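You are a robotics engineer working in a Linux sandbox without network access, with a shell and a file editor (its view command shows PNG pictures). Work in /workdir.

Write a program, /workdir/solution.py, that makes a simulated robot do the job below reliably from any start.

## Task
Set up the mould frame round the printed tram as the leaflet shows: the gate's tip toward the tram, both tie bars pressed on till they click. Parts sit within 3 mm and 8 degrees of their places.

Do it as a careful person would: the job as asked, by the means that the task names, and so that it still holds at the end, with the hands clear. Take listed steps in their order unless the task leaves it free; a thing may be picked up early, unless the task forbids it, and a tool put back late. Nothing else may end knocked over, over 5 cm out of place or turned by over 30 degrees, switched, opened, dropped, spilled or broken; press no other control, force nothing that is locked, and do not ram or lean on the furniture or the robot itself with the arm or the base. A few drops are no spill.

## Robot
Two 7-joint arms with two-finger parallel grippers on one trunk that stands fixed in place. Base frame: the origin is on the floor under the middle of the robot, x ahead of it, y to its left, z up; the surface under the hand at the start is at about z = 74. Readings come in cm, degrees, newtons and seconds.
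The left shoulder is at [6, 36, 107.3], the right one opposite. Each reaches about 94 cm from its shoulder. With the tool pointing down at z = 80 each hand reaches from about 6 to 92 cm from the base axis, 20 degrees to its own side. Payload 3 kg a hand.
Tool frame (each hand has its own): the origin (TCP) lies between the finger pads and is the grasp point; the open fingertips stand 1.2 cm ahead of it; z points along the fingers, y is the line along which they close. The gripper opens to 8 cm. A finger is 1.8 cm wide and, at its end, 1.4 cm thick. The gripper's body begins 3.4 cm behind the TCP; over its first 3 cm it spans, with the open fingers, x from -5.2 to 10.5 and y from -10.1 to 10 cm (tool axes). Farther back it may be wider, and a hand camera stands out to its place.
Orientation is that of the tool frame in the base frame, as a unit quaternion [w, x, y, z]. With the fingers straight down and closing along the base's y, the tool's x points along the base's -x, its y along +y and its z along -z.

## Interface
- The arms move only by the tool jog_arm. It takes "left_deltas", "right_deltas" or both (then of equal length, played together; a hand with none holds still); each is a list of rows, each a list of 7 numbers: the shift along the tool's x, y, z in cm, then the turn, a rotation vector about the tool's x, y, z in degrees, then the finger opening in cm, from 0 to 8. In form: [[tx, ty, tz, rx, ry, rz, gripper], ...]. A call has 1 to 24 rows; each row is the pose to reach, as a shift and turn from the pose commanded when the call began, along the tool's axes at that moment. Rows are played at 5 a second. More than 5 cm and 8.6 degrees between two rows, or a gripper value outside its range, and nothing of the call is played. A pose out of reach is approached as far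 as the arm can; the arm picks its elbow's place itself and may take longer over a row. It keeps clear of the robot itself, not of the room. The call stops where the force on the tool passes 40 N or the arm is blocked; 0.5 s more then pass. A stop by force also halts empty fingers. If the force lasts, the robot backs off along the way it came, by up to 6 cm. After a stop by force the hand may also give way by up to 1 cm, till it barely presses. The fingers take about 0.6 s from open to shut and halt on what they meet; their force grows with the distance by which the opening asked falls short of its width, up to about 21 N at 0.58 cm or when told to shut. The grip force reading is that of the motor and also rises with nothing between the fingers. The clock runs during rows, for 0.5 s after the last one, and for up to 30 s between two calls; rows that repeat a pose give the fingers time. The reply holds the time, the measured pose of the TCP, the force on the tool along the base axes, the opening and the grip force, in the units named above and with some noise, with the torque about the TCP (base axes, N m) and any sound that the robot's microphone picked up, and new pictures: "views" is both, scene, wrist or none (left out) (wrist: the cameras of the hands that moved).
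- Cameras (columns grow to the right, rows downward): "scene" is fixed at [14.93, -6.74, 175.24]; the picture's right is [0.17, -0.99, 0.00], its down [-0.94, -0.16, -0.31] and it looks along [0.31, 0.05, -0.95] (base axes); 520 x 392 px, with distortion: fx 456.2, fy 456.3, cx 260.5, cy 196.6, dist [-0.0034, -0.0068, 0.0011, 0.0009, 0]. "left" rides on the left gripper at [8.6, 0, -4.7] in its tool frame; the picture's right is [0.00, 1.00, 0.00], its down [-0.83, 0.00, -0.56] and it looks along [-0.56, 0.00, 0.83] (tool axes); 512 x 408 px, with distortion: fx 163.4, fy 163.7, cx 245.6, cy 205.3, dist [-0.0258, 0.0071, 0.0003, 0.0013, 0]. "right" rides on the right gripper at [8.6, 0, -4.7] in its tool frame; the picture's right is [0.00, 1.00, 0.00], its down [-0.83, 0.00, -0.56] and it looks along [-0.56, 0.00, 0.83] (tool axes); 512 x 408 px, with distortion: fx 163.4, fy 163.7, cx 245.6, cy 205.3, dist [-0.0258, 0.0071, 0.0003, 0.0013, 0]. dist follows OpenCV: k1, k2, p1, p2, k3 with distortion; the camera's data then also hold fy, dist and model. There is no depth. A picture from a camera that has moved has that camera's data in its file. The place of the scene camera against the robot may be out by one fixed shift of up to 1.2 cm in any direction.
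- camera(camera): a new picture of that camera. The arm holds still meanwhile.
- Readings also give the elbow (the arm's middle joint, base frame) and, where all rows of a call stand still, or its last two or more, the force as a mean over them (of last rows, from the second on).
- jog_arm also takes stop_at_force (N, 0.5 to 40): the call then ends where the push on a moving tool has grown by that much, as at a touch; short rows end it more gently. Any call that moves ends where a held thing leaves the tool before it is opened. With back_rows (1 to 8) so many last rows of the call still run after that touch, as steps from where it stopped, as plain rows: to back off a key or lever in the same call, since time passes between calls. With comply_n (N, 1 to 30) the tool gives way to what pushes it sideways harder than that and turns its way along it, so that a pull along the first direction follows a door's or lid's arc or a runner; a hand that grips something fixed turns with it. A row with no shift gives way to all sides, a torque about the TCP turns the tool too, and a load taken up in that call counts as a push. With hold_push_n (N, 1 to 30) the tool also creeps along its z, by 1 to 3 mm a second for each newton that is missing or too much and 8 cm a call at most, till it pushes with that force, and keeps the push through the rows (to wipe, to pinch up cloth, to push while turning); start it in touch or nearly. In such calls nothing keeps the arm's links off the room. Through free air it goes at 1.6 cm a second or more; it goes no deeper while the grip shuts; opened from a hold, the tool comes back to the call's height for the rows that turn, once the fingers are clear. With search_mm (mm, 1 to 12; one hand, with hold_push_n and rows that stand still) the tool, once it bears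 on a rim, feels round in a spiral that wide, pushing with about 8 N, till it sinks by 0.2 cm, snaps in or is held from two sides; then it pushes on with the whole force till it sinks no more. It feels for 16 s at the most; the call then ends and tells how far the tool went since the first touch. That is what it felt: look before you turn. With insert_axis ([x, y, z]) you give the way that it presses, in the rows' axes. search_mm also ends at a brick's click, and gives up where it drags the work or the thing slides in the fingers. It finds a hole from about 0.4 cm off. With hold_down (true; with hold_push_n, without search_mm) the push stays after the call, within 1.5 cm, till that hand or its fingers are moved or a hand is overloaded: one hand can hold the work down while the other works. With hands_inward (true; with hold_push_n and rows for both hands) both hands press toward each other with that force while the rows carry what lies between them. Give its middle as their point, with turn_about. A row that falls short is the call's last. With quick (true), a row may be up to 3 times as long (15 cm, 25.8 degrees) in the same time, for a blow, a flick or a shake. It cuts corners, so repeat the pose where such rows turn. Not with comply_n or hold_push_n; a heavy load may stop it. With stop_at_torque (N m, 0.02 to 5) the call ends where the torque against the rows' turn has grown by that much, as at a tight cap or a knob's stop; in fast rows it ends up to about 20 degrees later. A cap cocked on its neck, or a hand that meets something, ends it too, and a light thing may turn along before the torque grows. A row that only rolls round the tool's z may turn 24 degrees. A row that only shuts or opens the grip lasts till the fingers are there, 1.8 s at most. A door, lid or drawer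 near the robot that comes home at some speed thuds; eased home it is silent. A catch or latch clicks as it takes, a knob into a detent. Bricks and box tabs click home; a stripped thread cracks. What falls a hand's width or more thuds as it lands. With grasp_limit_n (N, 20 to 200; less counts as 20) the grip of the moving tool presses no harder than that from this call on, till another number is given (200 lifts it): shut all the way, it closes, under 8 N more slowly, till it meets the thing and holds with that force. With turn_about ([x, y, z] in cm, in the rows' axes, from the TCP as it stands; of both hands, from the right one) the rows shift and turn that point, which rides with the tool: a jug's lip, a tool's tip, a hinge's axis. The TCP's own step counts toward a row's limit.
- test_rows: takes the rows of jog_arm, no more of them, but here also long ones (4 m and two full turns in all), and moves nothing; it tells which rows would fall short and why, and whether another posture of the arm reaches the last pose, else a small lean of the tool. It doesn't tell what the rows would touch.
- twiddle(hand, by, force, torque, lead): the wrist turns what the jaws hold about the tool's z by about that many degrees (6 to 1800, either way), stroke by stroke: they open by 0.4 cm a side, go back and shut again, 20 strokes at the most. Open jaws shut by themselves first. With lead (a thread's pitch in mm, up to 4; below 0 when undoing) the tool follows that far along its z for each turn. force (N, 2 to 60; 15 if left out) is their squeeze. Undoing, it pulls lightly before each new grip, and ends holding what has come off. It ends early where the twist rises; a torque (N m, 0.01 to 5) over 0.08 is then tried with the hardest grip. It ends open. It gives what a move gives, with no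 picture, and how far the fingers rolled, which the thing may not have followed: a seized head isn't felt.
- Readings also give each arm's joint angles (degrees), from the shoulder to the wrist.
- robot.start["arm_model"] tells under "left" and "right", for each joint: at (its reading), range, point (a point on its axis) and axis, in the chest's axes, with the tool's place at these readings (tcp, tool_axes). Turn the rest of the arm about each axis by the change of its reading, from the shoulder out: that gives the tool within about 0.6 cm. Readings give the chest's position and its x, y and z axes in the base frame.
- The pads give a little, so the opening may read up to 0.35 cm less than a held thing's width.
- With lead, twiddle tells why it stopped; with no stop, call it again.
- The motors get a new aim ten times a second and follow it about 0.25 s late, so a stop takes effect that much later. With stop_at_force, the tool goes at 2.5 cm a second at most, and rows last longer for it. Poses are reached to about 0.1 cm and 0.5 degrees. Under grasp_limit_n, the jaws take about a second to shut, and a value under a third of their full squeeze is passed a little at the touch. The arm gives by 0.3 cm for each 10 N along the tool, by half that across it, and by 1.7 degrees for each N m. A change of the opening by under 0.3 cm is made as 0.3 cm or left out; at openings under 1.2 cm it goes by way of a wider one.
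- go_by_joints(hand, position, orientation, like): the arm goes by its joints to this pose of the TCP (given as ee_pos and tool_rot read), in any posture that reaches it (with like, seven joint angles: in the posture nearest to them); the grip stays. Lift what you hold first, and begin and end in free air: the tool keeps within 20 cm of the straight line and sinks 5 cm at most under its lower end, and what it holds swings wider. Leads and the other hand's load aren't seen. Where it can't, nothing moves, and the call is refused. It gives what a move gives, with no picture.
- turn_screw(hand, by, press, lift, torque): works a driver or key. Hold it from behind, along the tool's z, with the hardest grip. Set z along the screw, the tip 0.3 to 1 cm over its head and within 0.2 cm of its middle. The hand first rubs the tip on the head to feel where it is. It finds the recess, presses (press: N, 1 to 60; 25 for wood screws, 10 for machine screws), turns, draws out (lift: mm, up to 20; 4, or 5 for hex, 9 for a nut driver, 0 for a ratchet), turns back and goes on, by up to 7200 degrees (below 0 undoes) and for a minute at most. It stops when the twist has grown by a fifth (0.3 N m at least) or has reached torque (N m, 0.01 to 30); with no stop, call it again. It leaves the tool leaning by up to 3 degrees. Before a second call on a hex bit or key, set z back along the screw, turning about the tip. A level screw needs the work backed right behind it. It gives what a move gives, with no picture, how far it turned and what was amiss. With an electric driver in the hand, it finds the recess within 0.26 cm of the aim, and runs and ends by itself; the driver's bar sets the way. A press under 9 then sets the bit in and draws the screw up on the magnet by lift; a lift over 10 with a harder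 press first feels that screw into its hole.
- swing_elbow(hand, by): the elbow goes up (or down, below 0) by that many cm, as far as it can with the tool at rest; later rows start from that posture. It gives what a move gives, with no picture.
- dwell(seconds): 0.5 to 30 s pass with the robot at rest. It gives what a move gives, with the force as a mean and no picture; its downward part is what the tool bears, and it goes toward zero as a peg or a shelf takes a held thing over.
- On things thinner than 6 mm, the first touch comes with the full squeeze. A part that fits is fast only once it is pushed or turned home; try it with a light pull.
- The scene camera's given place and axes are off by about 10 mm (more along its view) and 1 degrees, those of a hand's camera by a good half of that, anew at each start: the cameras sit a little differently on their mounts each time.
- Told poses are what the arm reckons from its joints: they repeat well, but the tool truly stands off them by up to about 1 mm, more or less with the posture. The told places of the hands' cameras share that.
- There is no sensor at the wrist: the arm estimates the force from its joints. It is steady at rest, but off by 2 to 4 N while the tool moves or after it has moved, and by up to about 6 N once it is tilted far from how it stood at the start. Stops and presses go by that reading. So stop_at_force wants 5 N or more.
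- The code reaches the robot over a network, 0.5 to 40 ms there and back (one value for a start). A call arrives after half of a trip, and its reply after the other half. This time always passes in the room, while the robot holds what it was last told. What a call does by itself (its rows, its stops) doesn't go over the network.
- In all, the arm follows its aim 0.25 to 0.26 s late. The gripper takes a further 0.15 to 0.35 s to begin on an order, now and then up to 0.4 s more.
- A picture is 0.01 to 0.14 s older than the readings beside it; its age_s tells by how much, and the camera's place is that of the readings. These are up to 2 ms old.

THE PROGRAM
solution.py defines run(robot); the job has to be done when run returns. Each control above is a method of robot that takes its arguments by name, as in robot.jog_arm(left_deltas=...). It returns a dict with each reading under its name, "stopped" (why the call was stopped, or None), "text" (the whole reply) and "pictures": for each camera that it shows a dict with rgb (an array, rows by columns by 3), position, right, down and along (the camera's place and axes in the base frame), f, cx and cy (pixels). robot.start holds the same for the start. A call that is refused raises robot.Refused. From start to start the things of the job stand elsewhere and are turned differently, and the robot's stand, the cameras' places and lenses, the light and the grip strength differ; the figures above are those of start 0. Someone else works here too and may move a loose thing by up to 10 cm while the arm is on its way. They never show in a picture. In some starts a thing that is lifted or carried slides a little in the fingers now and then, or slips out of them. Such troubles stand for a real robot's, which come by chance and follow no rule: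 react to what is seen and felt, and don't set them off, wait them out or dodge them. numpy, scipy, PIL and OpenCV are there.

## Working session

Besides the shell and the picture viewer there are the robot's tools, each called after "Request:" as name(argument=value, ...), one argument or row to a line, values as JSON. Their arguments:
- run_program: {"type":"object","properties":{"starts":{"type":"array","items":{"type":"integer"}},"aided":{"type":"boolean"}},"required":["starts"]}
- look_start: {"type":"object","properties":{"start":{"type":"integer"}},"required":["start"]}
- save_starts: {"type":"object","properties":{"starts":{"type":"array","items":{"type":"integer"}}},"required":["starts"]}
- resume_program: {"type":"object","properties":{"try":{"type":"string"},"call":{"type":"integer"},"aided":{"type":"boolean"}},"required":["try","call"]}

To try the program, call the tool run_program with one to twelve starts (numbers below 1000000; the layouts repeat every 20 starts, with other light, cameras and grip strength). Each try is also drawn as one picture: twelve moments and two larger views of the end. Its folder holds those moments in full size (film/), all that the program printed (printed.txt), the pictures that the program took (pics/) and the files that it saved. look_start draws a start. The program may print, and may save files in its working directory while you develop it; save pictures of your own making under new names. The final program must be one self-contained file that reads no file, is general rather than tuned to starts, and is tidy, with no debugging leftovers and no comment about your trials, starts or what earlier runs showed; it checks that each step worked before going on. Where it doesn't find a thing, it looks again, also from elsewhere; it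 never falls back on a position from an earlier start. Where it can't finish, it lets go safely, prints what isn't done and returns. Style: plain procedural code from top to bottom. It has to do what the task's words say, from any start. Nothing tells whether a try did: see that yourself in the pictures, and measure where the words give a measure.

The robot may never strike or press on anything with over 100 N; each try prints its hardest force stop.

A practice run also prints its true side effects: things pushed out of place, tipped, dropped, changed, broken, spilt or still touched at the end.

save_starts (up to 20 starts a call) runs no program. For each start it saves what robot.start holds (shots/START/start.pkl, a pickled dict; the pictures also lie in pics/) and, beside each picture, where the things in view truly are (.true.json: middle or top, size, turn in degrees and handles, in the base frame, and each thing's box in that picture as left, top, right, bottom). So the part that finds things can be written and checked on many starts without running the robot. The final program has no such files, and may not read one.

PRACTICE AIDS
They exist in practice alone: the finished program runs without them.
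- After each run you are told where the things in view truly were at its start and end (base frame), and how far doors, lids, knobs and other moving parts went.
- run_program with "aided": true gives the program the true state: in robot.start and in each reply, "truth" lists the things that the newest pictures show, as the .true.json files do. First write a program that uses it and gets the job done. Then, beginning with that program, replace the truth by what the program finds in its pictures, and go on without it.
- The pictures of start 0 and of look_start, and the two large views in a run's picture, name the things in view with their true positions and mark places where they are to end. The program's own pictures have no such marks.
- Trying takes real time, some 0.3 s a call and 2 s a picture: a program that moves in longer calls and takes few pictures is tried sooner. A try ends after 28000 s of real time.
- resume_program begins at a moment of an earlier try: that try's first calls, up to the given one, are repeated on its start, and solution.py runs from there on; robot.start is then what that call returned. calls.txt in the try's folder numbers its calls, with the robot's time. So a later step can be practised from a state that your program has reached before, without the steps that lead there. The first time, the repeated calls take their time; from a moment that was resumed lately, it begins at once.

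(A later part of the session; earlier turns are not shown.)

View /workdir/v/a.png

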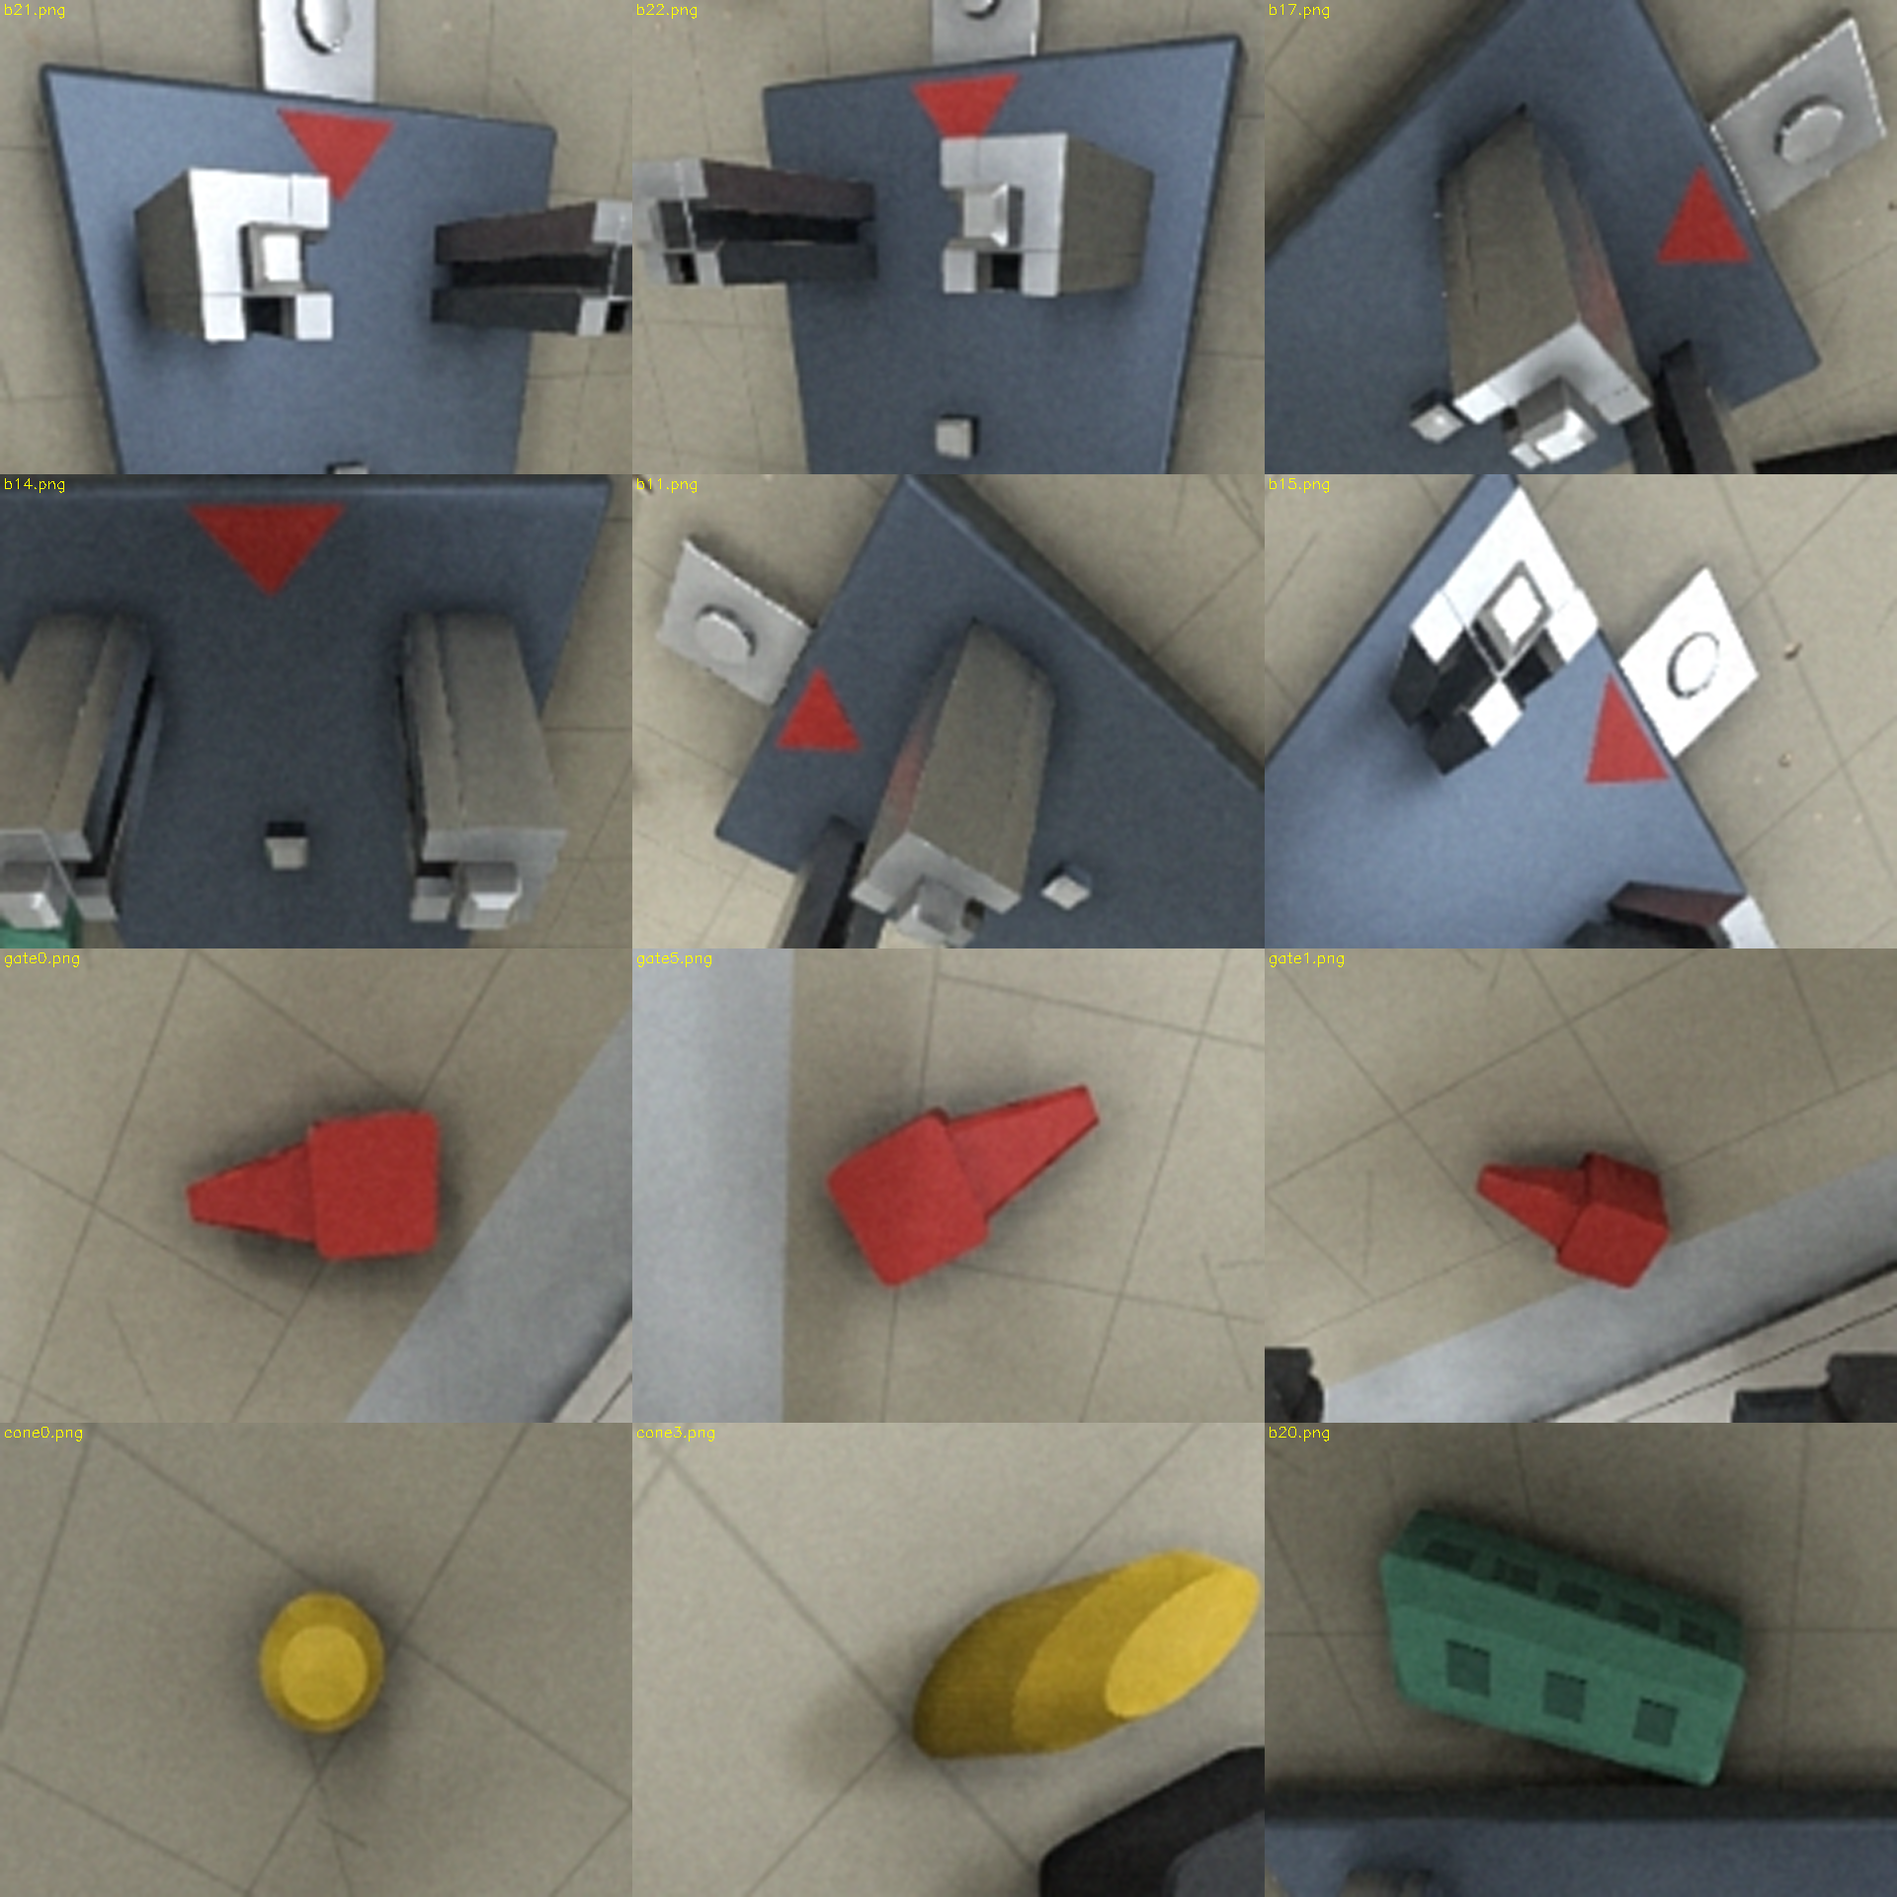

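```bash
cd /workdir; cat > dev.py <<'E'
import numpy as np, cv2, pickle, glob
from scipy.spatial.transform import Rotation as Rot
from scipy.optimize import least_squares
def load(f): return pickle.load(open(f,'rb'))
def orth(M):
    u,_,v=np.linalg.svd(M); return u@v
def camRC(p,x=np.zeros(6)):
    R=orth(np.c_[p['right'],p['down'],p['along']]); C=np.array(p['position'],float)
    return R@Rot.from_rotvec(x[3:6]).as_matrix(), C+R@x[:3]
def K(p): return np.array([[p['f'],0,p['cx']],[0,p['fy'],p['cy']],[0,0,1.]])
def projc(p,Q,di=np.zeros(4)):
    x=Q[...,0]/Q[...,2]; y=Q[...,1]/Q[...,2]; k1,k2,p1,p2,k3=p['dist']; k1=k1+di[3]
    r=x*x+y*y; g=1+k1*r+k2*r*r+k3*r**3
    return np.stack([(p['f']+di[0])*(x*g+2*p1*x*y+p2*(r+2*x*x))+p['cx']+di[1],(p['fy']+di[0])*(y*g+p1*(r+2*y*y)+2*p2*x*y)+p['cy']+di[2]],-1)
def proj(p,P,x=np.zeros(6)):
    R,C=camRC(p,x); return projc(p,(P-C)@R,x[6:10] if len(x)>6 else np.zeros(4))
def rays(p,uv,x=np.zeros(6)):
    R,C=camRC(p,x)
    n=cv2.undistortPointsIter(np.array(uv,float).reshape(-1,1,2),K(p),np.array(p['dist']),None,None,(3,50,1e-9)).reshape(-1,2)
    d=np.c_[n,np.ones(len(n))]@R.T
    return C,d/np.linalg.norm(d,axis=1)[:,None]
def ortho(p,x,z,x0,x1,y0,y1,res):
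    X,Y=np.meshgrid(np.arange(x1,x0,-res),np.arange(y1,y0,-res),indexing='ij')
    P=np.stack([X,Y,np.full_like(X,z)],-1)
    R,C=camRC(p,x); Q=(P-C)@R
    uv=proj(p,P,x).astype(np.float32); uv[Q[...,2]<0.3*np.linalg.norm(Q,axis=-1)]=-10
    return cv2.remap(p['rgb'],uv[...,0],uv[...,1],cv2.INTER_CUBIC),uv
E
cat > ba.py <<'E'
from dev import *
import sys
fs=sorted(glob.glob('runs/004_start0/*.pkl')); P=[load(f) for f in fs]
x=np.zeros(6)
# planar matching on table via ortho images + SIFT
sift=cv2.SIFT_create(contrastThreshold=0.01)
F=[]
for p in P:
    im,uv=ortho(p,x,74,30,76,-35,30,0.06)
    g=cv2.cvtColor(im,cv2.COLOR_RGB2GRAY)
    m=((uv[...,0]>4)&(uv[...,0]<508)&(uv[...,1]>4)&(uv[...,1]<245)).astype(np.uint8)
    g0=cv2.cvtColor(p['rgb'],cv2.COLOR_RGB2GRAY); m0=np.zeros_like(g0); m0[:245]=1
    k,d=sift.detectAndCompute(cv2.resize(g0,None,fx=2,fy=2,interpolation=cv2.INTER_CUBIC),cv2.resize(m0,None,fx=2,fy=2))
    F.append((np.array([q.pt for q in k])/2-0.25-0.125,d))
M=[]
bf=cv2.BFMatcher()
def epi(i,j,a,b,x):
    Ci,di=rays(P[i],a,x); Cj,dj=rays(P[j],b,x)
    t=Cj-Ci; n1=np.cross(t,di); n2=np.cross(t,dj)
    e=(n1*dj).sum(1)
    return 163*e/np.sqrt((n1**2).sum(1)+(n2**2).sum(1))
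for i in range(len(P)):
    for j in range(i):
        m=[a for a,b in bf.knnMatch(F[i][1],F[j][1],k=2) if a.distance<0.7*b.distance]
        if len(m)<5: continue
        a=F[i][0][[q.queryIdx for q in m]]; b=F[j][0][[q.trainIdx for q in m]]
        e=epi(i,j,a,b,x); ok=abs(e)<10
        if ok.sum()>4: M.append((i,j,a[ok],b[ok]))
print(len(M),sum(len(m[2]) for m in M))
f=lambda x: np.concatenate([epi(*m,x) for m in M])
for s in [2,0.5]:
    r=least_squares(f,x,loss='cauchy',f_scale=s,x_scale=[1,1,1,.1,.1,.1]); x=r.x
    print(x[:3],np.degrees(x[3:]),np.median(abs(r.fun)))
np.save('x0.npy',x)
p=P[0]; pp,R=p['pose']; Rc,C=camRC(p,x); print(R.T@(C-pp), R.T@(camRC(p)[1]-pp))
E
python3 ba.py
```

```text
356 4861
[ 0.00272607  0.27693984 -0.50002072] [-0.69536718 -0.398044   -0.32218525] 0.8057959293829867
[-0.00630637  0.48147474 -0.47174493] [-0.14493594 -0.37763994 -0.41660062] 0.7348848148612522
[ 8.40952601 -0.03654084 -5.44274855] [ 8.5432009  -0.03093244 -4.78206667]
```

```bash
cd /workdir; cat > o1.py <<'E'
from dev import *
x=np.load('x0.npy')
fs=sorted(glob.glob('runs/004_start0/b??.pkl')); P=[load(f) for f in fs]
out=[]
for z in [74,75,79.9]:
    A=[]
    for p in P:
        im,uv=ortho(p,x,z,44,59,-12,14,0.03)
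        im=im.astype(float); im[~((uv[...,0]>1)&(uv[...,0]<510)&(uv[...,1]>1)&(uv[...,1]<250))]=np.nan
        A.append(im)
    out.append(np.nan_to_num(np.nanmedian(A,0)).astype(np.uint8))
cv2.imwrite('v/a.png',np.vstack(out)[...,::-1])
E
python3 o1.py 2>/dev/null
```

```text
(no output)
```

View /workdir/v/a.png

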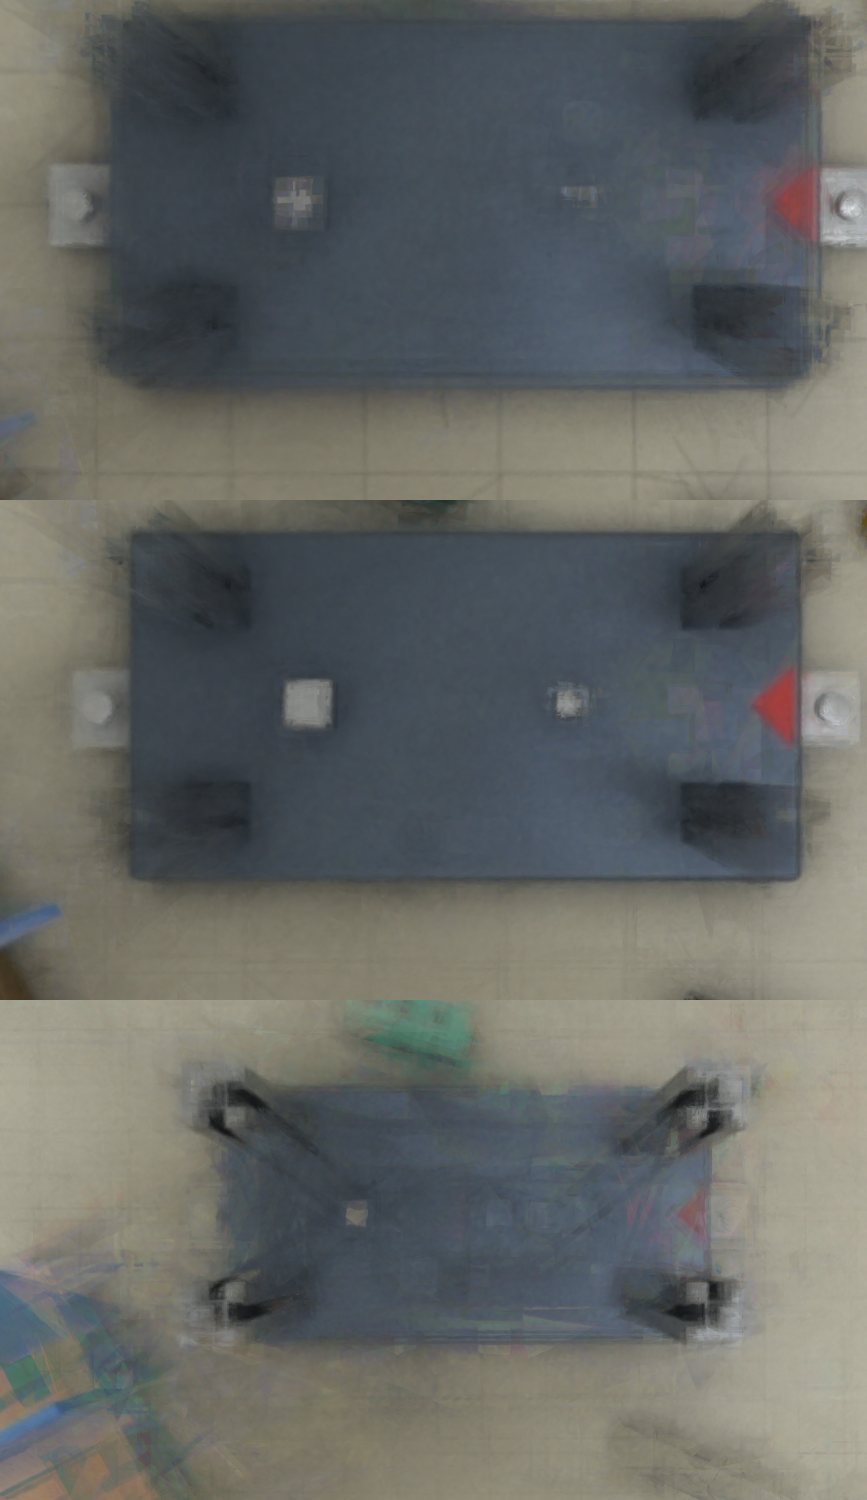

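```bash
cd /workdir; cat >> dev.py <<'E'

def rect(x0,x1,y0,y1,z): return np.array([[x0,y0,z],[x1,y0,z],[x1,y1,z],[x0,y1,z]],float)
def ring(x,y,r,z,n=16):
    a=np.arange(n)*2*np.pi/n; return np.c_[x+r*np.cos(a),y+r*np.sin(a),np.full(n,z)]
def box(x0,x1,y0,y1,z0,z1): return (rect(x0,x1,y0,y1,z0),rect(x0,x1,y0,y1,z1))
def verts(solids): return np.vstack([np.vstack(s) for s in solids])
def build(solids,gap=0.2,floor=True):
    planes=[];E=[];o=0
    for A,B in solids:
        n=len(A); c=np.vstack([A,B]).mean(0)
        faces=[np.array([A[i],A[(i+1)%n],B[(i+1)%n],B[i]]) for i in range(n)]+[A,B]
        N=[]
        for F in faces:
            m=F.mean(0); v=np.cross(F-m,np.roll(F,-1,0)-m).sum(0); v/=np.linalg.norm(v)
            v=v*np.sign(v@(m-c)); N.append([*v,-v@m])
        N=np.array(N); planes.append(N)
        for i in range(n):
            j=(i+1)%n
            E+=[(o+i,o+j,N[i,:3],N[n,:3]),(o+n+i,o+n+j,N[i,:3],N[n+1,:3]),(o+i,o+n+i,N[i,:3],N[i-1 if i else n-1,:3])]
        o+=2*n
    V=verts(solids); S=[]
    for i,j,a,b in E:
        L=np.linalg.norm(V[j]-V[i]); k=max(1,int(L/gap))
        if L<0.08: continue
        for s in (np.arange(k)+1)/(k+1): S.append([i,j,s,*a,*b])
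    S=np.array(S); i=S[:,0].astype(int); j=S[:,1].astype(int); s=S[:,2:3]; a=S[:,3:6]; b=S[:,6:9]
    P=V[i]*(1-s)+V[j]*s
    def inside(Q): return np.any([(Q@N[:,:3].T+N[:,3]).max(1)<0 for N in planes],0)
    def unit(v): return v/np.linalg.norm(v,axis=1)[:,None]
    c=(a*b).sum(1)[:,None]
    ia=unit(-(b-c*a)); ib=unit(-(a-c*b))
    keep=~(inside(P+.01*a+.01*ia)|inside(P+.01*b+.01*ib)|inside(P+.01*(a+b)))
    m=dict(i=i,j=j,s=s,a=a,b=b,P=P,T=unit(V[j]-V[i]),sharp=c[:,0]<0.8)
    m={k:v[keep] for k,v in m.items()}; m['planes']=planes
    return m
def hidden(P,eye,planes):
    D=eye-P; L=np.linalg.norm(D,axis=1); D=D/L[:,None]; out=np.zeros(len(P),bool)
    for N in planes:
        h=P@N[:,:3].T+N[:,3]+0.004; r=D@N[:,:3].T; r[abs(r)<1e-9]=1e-9
        t=-h/r
        t0=np.where(r<0,t,0).max(1); t1=np.minimum(np.where(r>0,t,1e9).min(1),L)
        out|=t1>t0+1e-4
    return out
def visible(m,eye,sil=False):
    D=eye-m['P']; D/=np.linalg.norm(D,axis=1)[:,None]
    fa=(D*m['a']).sum(1); fb=(D*m['b']).sum(1)
    ok=(fa*fb<0)
    if not sil: ok|=(m['sharp']&(np.minimum(fa,fb)>0.15))
    idx=np.nonzero(ok)[0]
    return idx[~hidden(m['P'][idx],eye,m['planes'])]
def search(img,uv,nrm,R):
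    s=np.arange(-R-1,R+1.01,0.5); t=np.c_[-nrm[:,1],nrm[:,0]]
    prof=0
    for k in(-1,0,1):
        q=((uv+k*t)[:,None]+s[None,:,None]*nrm[:,None]).astype(np.float32)
        prof=prof+cv2.remap(img,q[...,0],q[...,1],cv2.INTER_CUBIC).reshape(len(uv),len(s),-1)/3
    g=np.linalg.norm(prof[:,2:]-prof[:,:-2],axis=2); s=s[1:-1]
    pk=(g[:,1:-1]>=g[:,:-2])&(g[:,1:-1]>g[:,2:])
    sc=pk*g[:,1:-1]*np.exp(-0.5*(s[1:-1]/(0.7*R))**2)
    k=sc.argmax(1)+1; n=np.arange(len(uv)); a,b,c=g[n,k-1],g[n,k],g[n,k+1]
    off=s[k]+0.25*(a-c)/np.minimum(a-2*b+c,-1e-6)
    return np.where(sc.max(1)>0,off,0),np.where(sc.max(1)>0,b,0)
def handmask():
    m=np.ones((408,512),np.uint8); m[335:]=0
    for sg in(-1,1):
        cv2.fillPoly(m,[np.array([[245+sg*52,245],[245+sg*92,245],[245+sg*190,340],[245+sg*70,340],[245+sg*52,295]])],0)
    m[:4]=0;m[:,:4]=0;m[:,-4:]=0
    return m
HM=handmask()
def pose6(q):
    return Rot.from_rotvec(q[3:6]).as_matrix(),np.array(q[:3])
def measure(p,x,m,Ro,to,R,sil=False,mask=HM,img=None,sel=None):
    Rc,C=camRC(p,x); idx=visible(m,Ro.T@(C-to),sil)
    if sel is not None: idx=idx[sel[idx]]
    W=m['P'][idx]@Ro.T+to
    Q=(W-C)@Rc; ok=Q[:,2]>0.35*np.linalg.norm(Q,axis=1); idx=idx[ok]; W=W[ok]
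    uv=proj(p,W,x); t=proj(p,W+0.01*m['T'][idx]@Ro.T,x)-uv
    u=np.round(uv).astype(int); ok=(u[:,0]>=0)&(u[:,0]<512)&(u[:,1]>=0)&(u[:,1]<408)
    ok[ok]=mask[u[ok,1],u[ok,0]]>0
    ok&=np.linalg.norm(t,axis=1)>0.03
    idx,uv,t=idx[ok],uv[ok],t[ok]
    if len(idx)==0: return idx,uv,uv,np.zeros(0)
    n=np.c_[-t[:,1],t[:,0]]/np.linalg.norm(t,axis=1)[:,None]
    off,g=search(p['rgb'].astype(np.float32) if img is None else img,uv,n,R)
    return idx,uv+off[:,None]*n,n,np.clip((g-5)/25,0,1)
def overlay(p,x,items,sc=4,pad=15,size=None):
    im=cv2.resize(p['rgb'],None,fx=sc,fy=sc,interpolation=cv2.INTER_CUBIC); U=[]
    for m,Ro,to in items:
        Rc,C=camRC(p,x); idx=visible(m,Ro.T@(C-to))
        uv=proj(p,m['P'][idx]@Ro.T+to,x); U.append(uv)
        for q in (uv+0.5)*sc-0.5:
            if abs(q).max()<1e4: cv2.circle(im,(int(q[0]*16),int(q[1]*16)),14,(0,255,255),-1,cv2.LINE_AA,4)
    U=np.vstack(U); a=np.maximum(U.min(0)-pad,0)*sc; b=np.minimum(U.max(0)+pad,[512,408])*sc
    return im[int(a[1]):int(b[1]),int(a[0]):int(b[0])]
def tile(ims,cols,f,W=None):
    ims=[i for i in ims if i.size]
    if W: ims=[cv2.resize(i,None,fx=W/max(i.shape[:2]),fy=W/max(i.shape[:2]),interpolation=cv2.INTER_AREA) for i in ims]
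    H=max(i.shape[0] for i in ims); W=max(i.shape[1] for i in ims)
    ims=[cv2.copyMakeBorder(i,0,H-i.shape[0],0,W-i.shape[1],0) for i in ims]
    while len(ims)%cols: ims.append(ims[0]*0)
    cv2.imwrite(f,np.vstack([np.hstack(ims[i:i+cols]) for i in range(0,len(ims),cols)])[...,::-1])
def fitall(P,fn,dims,free,q,qfree,x,xfree,Rs,sil=False,perview=0,selfn=None,gap=0.2,mask=HM):
    """fit model dims, object pose q (xyz,yaw) and the camera x"""
    dims=dict(dims); q=np.array(q,float); x=np.array(x,float); pv=np.zeros((len(P),3))
    for R in Rs:
        m=build(fn(**dims),gap); Ro=Rot.from_euler('z',q[3]).as_matrix()
        sel=selfn(m) if selfn else None
        obs=[measure(p,x,m,Ro,q[:3]+pv[k],R,sil,sel=sel,mask=mask) for k,p in enumerate(P)]
        v0=np.r_[[dims[k] for k in free],q[qfree],x[xfree],pv.ravel() if perview else []]
        def un(v):
            d=dict(dims); d.update(zip(free,v)); o=len(free)
            q2=q.copy(); q2[qfree]=v[o:o+len(qfree)]; o+=len(qfree)
            x2=x.copy(); x2[xfree]=v[o:o+len(xfree)]; o+=len(xfree)
            return d,q2,x2,(v[o:].reshape(-1,3) if perview else pv)
        def res(v):
            d,q2,x2,pv2=un(v); V=verts(fn(**d)); W=(V[m['i']]*(1-m['s'])+V[m['j']]*m['s'])@Rot.from_euler('z',q2[3]).as_matrix().T+q2[:3]
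            return np.concatenate([((proj(p,W[o[0]]+pv2[k],x2)-o[1])*o[2]).sum(1) for k,(p,o) in enumerate(zip(P,obs))])
        w0=np.concatenate([o[3] for o in obs]); v=v0
        J=np.array([(res(v+1e-4*e)-res(v))/1e-4 for e in np.eye(len(v))]).T if not perview else None
        if perview:
            r0=res(v); nb=len(v)-pv.size; J=np.zeros((len(r0),len(v)))
            for k in range(nb): J[:,k]=(res(v+1e-4*np.eye(len(v))[k])-r0)/1e-4
            vi=np.concatenate([np.full(len(o[0]),k) for k,o in enumerate(obs)])
            for a in range(3):
                e=np.zeros(len(v)); e[nb+a::3]=1; J[np.arange(len(r0)),nb+3*vi+a]=(res(v+1e-4*e)-r0)/1e-4
        r0=res(v0); dv=np.zeros(len(v)); L=np.full(len(v),1.0); tgt=np.zeros(len(v))
        if perview: L[-pv.size:]=1/perview**2; tgt[-pv.size:]=-pv.ravel()
        if len(x)>6:
            o=len(free)+len(qfree)
            for k,a in enumerate(xfree):
                if 6<=a<9: L[o+k]=1e-3
        for it in range(8):
            r=r0+J@dv; w=w0/(1+(r/(0.2*R))**2)
            dv=np.linalg.solve(J.T@(J*w[:,None])+np.diag(L),-J.T@(w*r0)+L*tgt)
        dims,q,x,pv=un(v0+dv)
    print('med',np.median(abs(r[w0>0.5])).round(3),len(r),{k:round(float(dims[k]),3) for k in free},q[:3].round(3),np.degrees(q[3]).round(2),x[:3].round(3),np.degrees(x[3:6]).round(2),x[6:].round(3))
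    return dims,q,x,pv
E
cat > fb.py <<'E'
from dev import *
x=np.r_[np.load('x0.npy'),0,0,0,0]
fs=sorted(glob.glob('runs/004_start0/b??.pkl')); P=[load(f) for f in fs]
def base(pu,pv,ph,u0,u1,u2,u3,v0,v1,v2,v3,H,su,sv,sw,sh,sc,st,a,aw,ah,b,bw,bh,tu,tv,th,r0,r1,rv):
    S=[box(-pu,pu,-pv,pv,0,ph),box(a-aw,a+aw,-aw,aw,ph,ah),box(b-bw,b+bw,-bw,bw,ph,bh),box(-tu,tu,-tv,tv,0,th)]
    T=np.array([[r0,0,ph+.02],[r1,rv,ph+.02],[r1,-rv,ph+.02]]); S.append((T-[0,0,.3],T))
    post=[box(u0,u1,v0,v1,ph,H),box(u0,u3,v2,v3,ph,H),box(u2,u3,v0,v2,ph,H),box(u1,u2,v1,v2,ph,H),box(su-sw,su+sw,sv-sw,sv+sw,H,sh),(rect(su-sw,su+sw,sv-sw,sv+sw,sh),rect(su-sc,su+sc,sv-sc,sv+sc,st))]
    for i in(-1,1):
        for j in(-1,1): S+=[(A*[i,j,1],B*[i,j,1]) for A,B in post]
    return S
D=dict(pu=10,pv=5.2,ph=1,u0=6.45,u1=6.95,u2=7.45,u3=8.2,v0=2.3,v1=2.8,v2=3.3,v3=4.05,H=6.1,su=7.4,sv=3.2,sw=.35,sh=6.5,sc=.2,st=6.7,a=-4.75,aw=.7,ah=1.6,b=3.05,bw=.42,bh=1.6,tu=11.8,tv=1.2,th=.3,r0=8.55,r1=9.85,rv=1.2)
if __name__=='__main__':
    q=[52.8,0,74,-np.pi/2]
    sel=lambda m:m['P'][:,2]>0.1
    D,q,x,_=fitall(P,base,D,['ph','H'],q,[0,1,3],x,[0,1,2,3,4,5],[6,5,4,3],selfn=sel)
    D,q,x,_=fitall(P,base,D,['ph','H','pu','pv','u0','u3','v0','v3','ah','bh','a','b','aw','bw','tu','tv','th','r0','r1','rv'],q,[0,1,3],x,[0,1,2,3,4,5],[3,3,2,2,2],selfn=sel)
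    D,q,x,_=fitall(P,base,D,list(D),q,[0,1,3],x,[0,1,2,3,4,5],[2,2,1.5,1.5],selfn=sel)
    D2,q2,x2,_=fitall(P,base,D,list(D),q,[0,1,3],x,list(range(10)),[2,2,1.5,1.5],selfn=sel)
    D2,q2,x2,pv=fitall(P,base,D,list(D),q,[0,1,3],x,list(range(10)),[2,2,1.5,1.5],selfn=sel,perview=0.05)
    print(pv.round(2).T)
    pickle.dump((D2,q2,x2,pv),open('basefit.pkl','wb'))
    m=build(base(**D2),0.1); Ro=Rot.from_euler('z',q2[3]).as_matrix()
    tile([overlay(P[k],x2,[(m,Ro,q2[:3]+pv[k])]) for k in (7,17,21,14)],2,'v/a.png')
E
time python3 fb.py
```

```text
med 0.606 25192 {'ph': 1.207, 'H': 6.444} [5.2816e+01 3.1000e-02 7.4000e+01] -89.9 [-0.026  0.415 -0.558] [-0.42 -0.3  -0.5 ] [0. 0. 0. 0.]
med 0.292 25727 {'ph': 1.174, 'H': 6.384, 'pu': 9.863, 'pv': 5.122, 'u0': 6.27, 'u3': 8.058, 'v0': 2.226, 'v3': 3.98, 'ah': 1.811, 'bh': 1.775, 'a': -4.448, 'b': 2.959, 'aw': 0.687, 'bw': 0.417, 'tu': 11.54, 'tv': 1.153, 'th': 0.4, 'r0': 8.344, 'r1': 9.841, 'rv': 1.407} [5.2807e+01 2.6000e-02 7.4000e+01] -89.99 [-0.008  0.415 -0.258] [-0.21 -0.36 -0.46] [0. 0. 0. 0.]
med 0.216 26863 {'pu': 9.922, 'pv': 5.153, 'ph': 1.18, 'u0': 6.318, 'u1': 6.992, 'u2': 7.434, 'u3': 8.107, 'v0': 2.235, 'v1': 2.904, 'v2': 3.339, 'v3': 4.007, 'H': 6.412, 'su': 7.345, 'sv': 3.173, 'sw': 0.351, 'sh': 6.8, 'sc': 0.23, 'st': 6.896, 'a': -4.475, 'aw': 0.693, 'ah': 1.824, 'b': 2.978, 'bw': 0.423, 'bh': 1.784, 'tu': 11.606, 'tv': 1.161, 'th': 0.403, 'r0': 8.395, 'r1': 9.896, 'rv': 1.418} [5.2813e+01 2.5000e-02 7.4000e+01] -90.0 [-0.007  0.432 -0.365] [-0.24 -0.37 -0.45] [0. 0. 0. 0.]
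med 0.209 27375 {'pu': 9.91, 'pv': 5.142, 'ph': 1.183, 'u0': 6.297, 'u1': 6.976, 'u2': 7.411, 'u3': 8.086, 'v0': 2.23, 'v1': 2.895, 'v2': 3.33, 'v3': 3.995, 'H': 6.408, 'su': 7.23, 'sv': 3.155, 'sw': 0.464, 'sh': 6.954, 'sc': 0.773, 'st': 6.596, 'a': -4.463, 'aw': 0.692, 'ah': 1.836, 'b': 2.968, 'bw': 0.423, 'bh': 1.796, 'tu': 11.602, 'tv': 1.161, 'th': 0.406, 'r0': 8.377, 'r1': 9.887, 'rv': 1.418} [5.281e+01 2.400e-02 7.400e+01] -89.99 [-0.015  0.411 -0.287] [-0.19 -0.49 -0.46] [-0.171 -0.462 -0.343 -0.003]
med 0.156 28712 {'pu': 9.924, 'pv': 5.151, 'ph': 1.177, 'u0': 6.308, 'u1': 6.984, 'u2': 7.416, 'u3': 8.089, 'v0': 2.232, 'v1': 2.901, 'v2': 3.336, 'v3': 4.002, 'H': 6.416, 'su': 7.198, 'sv': 3.109, 'sw': 0.536, 'sh': 6.907, 'sc': 0.896, 'st': 6.436, 'a': -4.473, 'aw': 0.693, 'ah': 1.824, 'b': 2.976, 'bw': 0.426, 'bh': 1.788, 'tu': 11.608, 'tv': 1.161, 'th': 0.403, 'r0': 8.392, 'r1': 9.909, 'rv': 1.429} [5.2812e+01 2.5000e-02 7.4000e+01] -89.92 [-0.028  0.422 -0.341] [-0.16 -0.43 -0.51] [ 0.041 -0.454 -0.344 -0.001]
[[ 0.   -0.   -0.01 -0.02 -0.01  0.    0.02  0.    0.01 -0.02  0.    0.01
  -0.   -0.01  0.01 -0.    0.02  0.01  0.02 -0.    0.    0.01 -0.   -0.
  -0.02]
 [ 0.01 -0.01 -0.02  0.01 -0.01  0.01  0.   -0.01  0.01  0.01 -0.01 -0.01
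   0.01 -0.01  0.02  0.01  0.01 -0.03 -0.    0.   -0.01 -0.03  0.03 -0.01
   0.01]
 [ 0.03  0.   -0.01 -0.02 -0.   -0.01 -0.02 -0.01 -0.02 -0.   -0.01  0.02
  -0.   -0.03  0.03  0.03 -0.    0.04 -0.   -0.01  0.01  0.01 -0.01  0.01
  -0.01]]
real	0m9.566s
user	0m12.053s
sys	0m0.163s
```

View /workdir/v/a.png

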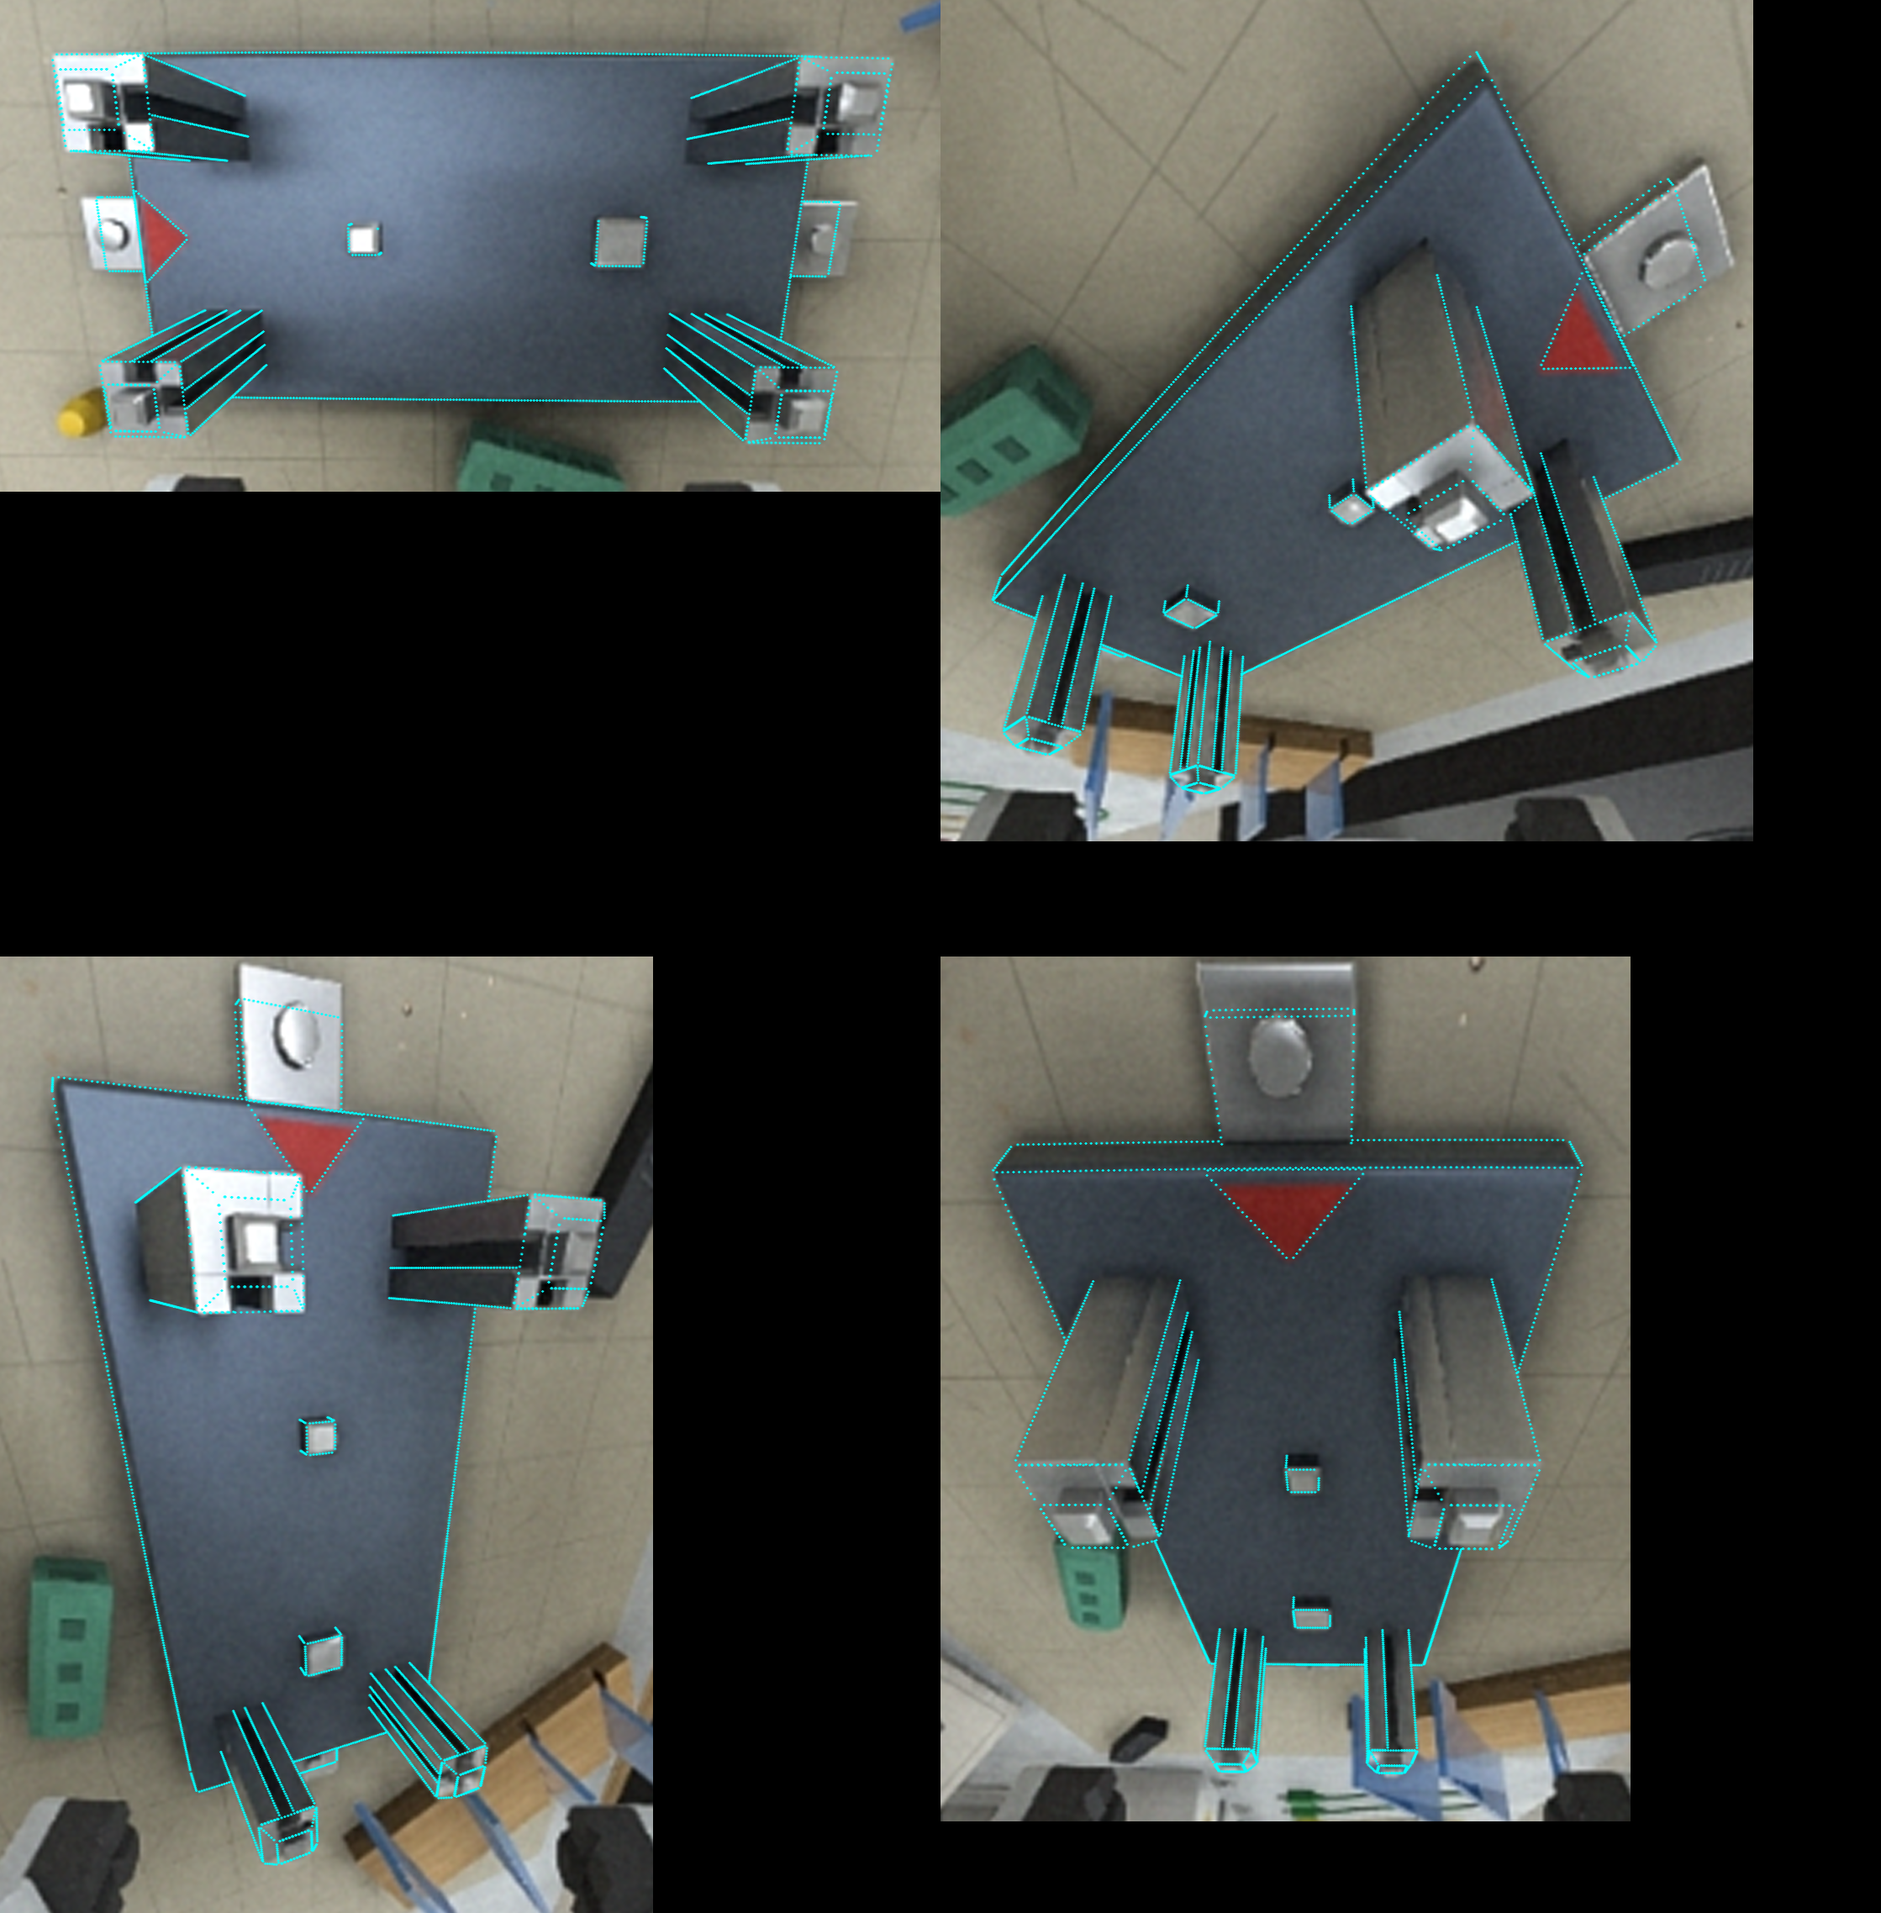

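```bash
cd /workdir; cat > fb2.py <<'E'
from fb import *
D2,q,x,pv=load('basefit.pkl')
x[6:]=[0,-.5,-.5,0]
P=P+[load(f) for f in ['runs/003_start0/a0.pkl','runs/003_start0/b0.pkl','runs/003_start0/b1.pkl']+[f'runs/004_start0/{n}.pkl' for n in 'gate3 gate4 gate5 cone2 cone3 cone4 cone5 bed4'.split()]]
D=dict(D2); D.update(su=7.35,sv=3.27,sw=.36,sh=6.85,sc=.24,st=7.05,tu=12.3,th=.25,tv=1.2,r1=9.65,rv=1.2)
sel=lambda m:m['P'][:,2]>0.1
D,q,x,pv=fitall(P,base,D,['tu','th','tv','r0','r1','rv'],q,[0,1,3],x,[0,1,2,3,4,5],[2,2,1.5,1.5],selfn=sel,perview=0.03)
for k in range(3): D,q,x,pv=fitall(P,base,D,list(D),q,[0,1,3],x,[0,1,2,3,4,5],[1.5]*6,selfn=sel,perview=0.03)
print(pv.round(2).T)
pickle.dump((D,q,x,pv),open('basefit2.pkl','wb'))
m=build(base(**D),0.1); Ro=Rot.from_euler('z',q[3]).as_matrix()
tile([overlay(P[k],x,[(m,Ro,q[:3]+pv[k])],sc=5)[:500,:900] for k in (7,17,21,15)],2,'v/a.png')
E
time python3 fb2.py
```

```text
med 0.156 30375 {'tu': 12.108, 'th': 0.402, 'tv': 1.16, 'r0': 8.39, 'r1': 9.681, 'rv': 1.209} [5.2815e+01 1.9000e-02 7.4000e+01] -89.95 [-0.024  0.422 -0.346] [-0.12 -0.45 -0.5 ] [ 0.  -0.5 -0.5  0. ]
med 0.156 30691 {'pu': 9.964, 'pv': 5.168, 'ph': 1.185, 'u0': 6.337, 'u1': 7.012, 'u2': 7.447, 'u3': 8.127, 'v0': 2.24, 'v1': 2.913, 'v2': 3.35, 'v3': 4.021, 'H': 6.442, 'su': 7.24, 'sv': 3.137, 'sw': 0.334, 'sh': 7.019, 'sc': 0.228, 'st': 7.157, 'a': -4.493, 'aw': 0.697, 'ah': 1.821, 'b': 2.99, 'bw': 0.43, 'bh': 1.795, 'tu': 12.16, 'tv': 1.165, 'th': 0.401, 'r0': 8.419, 'r1': 9.717, 'rv': 1.217} [5.2816e+01 2.1000e-02 7.4000e+01] -89.97 [-0.021  0.431 -0.415] [-0.13 -0.48 -0.49] [ 0.  -0.5 -0.5  0. ]
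med 0.152 30634 {'pu': 9.969, 'pv': 5.171, 'ph': 1.183, 'u0': 6.339, 'u1': 7.015, 'u2': 7.45, 'u3': 8.131, 'v0': 2.241, 'v1': 2.914, 'v2': 3.351, 'v3': 4.023, 'H': 6.446, 'su': 7.241, 'sv': 3.135, 'sw': 0.335, 'sh': 7.017, 'sc': 0.226, 'st': 7.159, 'a': -4.494, 'aw': 0.697, 'ah': 1.825, 'b': 2.99, 'bw': 0.43, 'bh': 1.799, 'tu': 12.166, 'tv': 1.167, 'th': 0.397, 'r0': 8.424, 'r1': 9.722, 'rv': 1.216} [5.2817e+01 2.1000e-02 7.4000e+01] -89.97 [-0.02   0.435 -0.423] [-0.12 -0.48 -0.49] [ 0.  -0.5 -0.5  0. ]
med 0.152 30632 {'pu': 9.969, 'pv': 5.171, 'ph': 1.183, 'u0': 6.339, 'u1': 7.014, 'u2': 7.45, 'u3': 8.13, 'v0': 2.241, 'v1': 2.914, 'v2': 3.351, 'v3': 4.023, 'H': 6.446, 'su': 7.241, 'sv': 3.134, 'sw': 0.335, 'sh': 7.017, 'sc': 0.226, 'st': 7.159, 'a': -4.494, 'aw': 0.697, 'ah': 1.825, 'b': 2.991, 'bw': 0.43, 'bh': 1.799, 'tu': 12.166, 'tv': 1.166, 'th': 0.397, 'r0': 8.424, 'r1': 9.722, 'rv': 1.216} [5.2817e+01 2.1000e-02 7.4000e+01] -89.97 [-0.02   0.435 -0.422] [-0.12 -0.48 -0.49] [ 0.  -0.5 -0.5  0. ]
[[ 0.   -0.   -0.01 -0.02 -0.01  0.    0.01  0.    0.01 -0.03 -0.    0.01
  -0.   -0.01  0.01  0.    0.01 -0.    0.03 -0.   -0.01  0.   -0.01 -0.
  -0.02  0.03  0.01  0.04 -0.01  0.   -0.   -0.01 -0.01  0.    0.02 -0.02]
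 [ 0.01 -0.   -0.02  0.01 -0.    0.01  0.01 -0.01  0.01  0.01 -0.   -0.
   0.01 -0.    0.01  0.01  0.01 -0.02  0.    0.01 -0.01 -0.02  0.04 -0.
   0.01  0.01 -0.03 -0.01 -0.    0.01 -0.03 -0.01 -0.   -0.   -0.   -0.01]
 [ 0.02  0.   -0.01 -0.02  0.01 -0.01 -0.01 -0.01 -0.02 -0.01  0.    0.02
   0.   -0.01  0.01  0.02  0.    0.03 -0.   -0.    0.01  0.01 -0.01  0.01
  -0.01  0.   -0.02 -0.01  0.    0.04 -0.02 -0.01 -0.   -0.   -0.01  0.01]]
real	0m13.991s
user	0m19.792s
sys	0m0.638s
```

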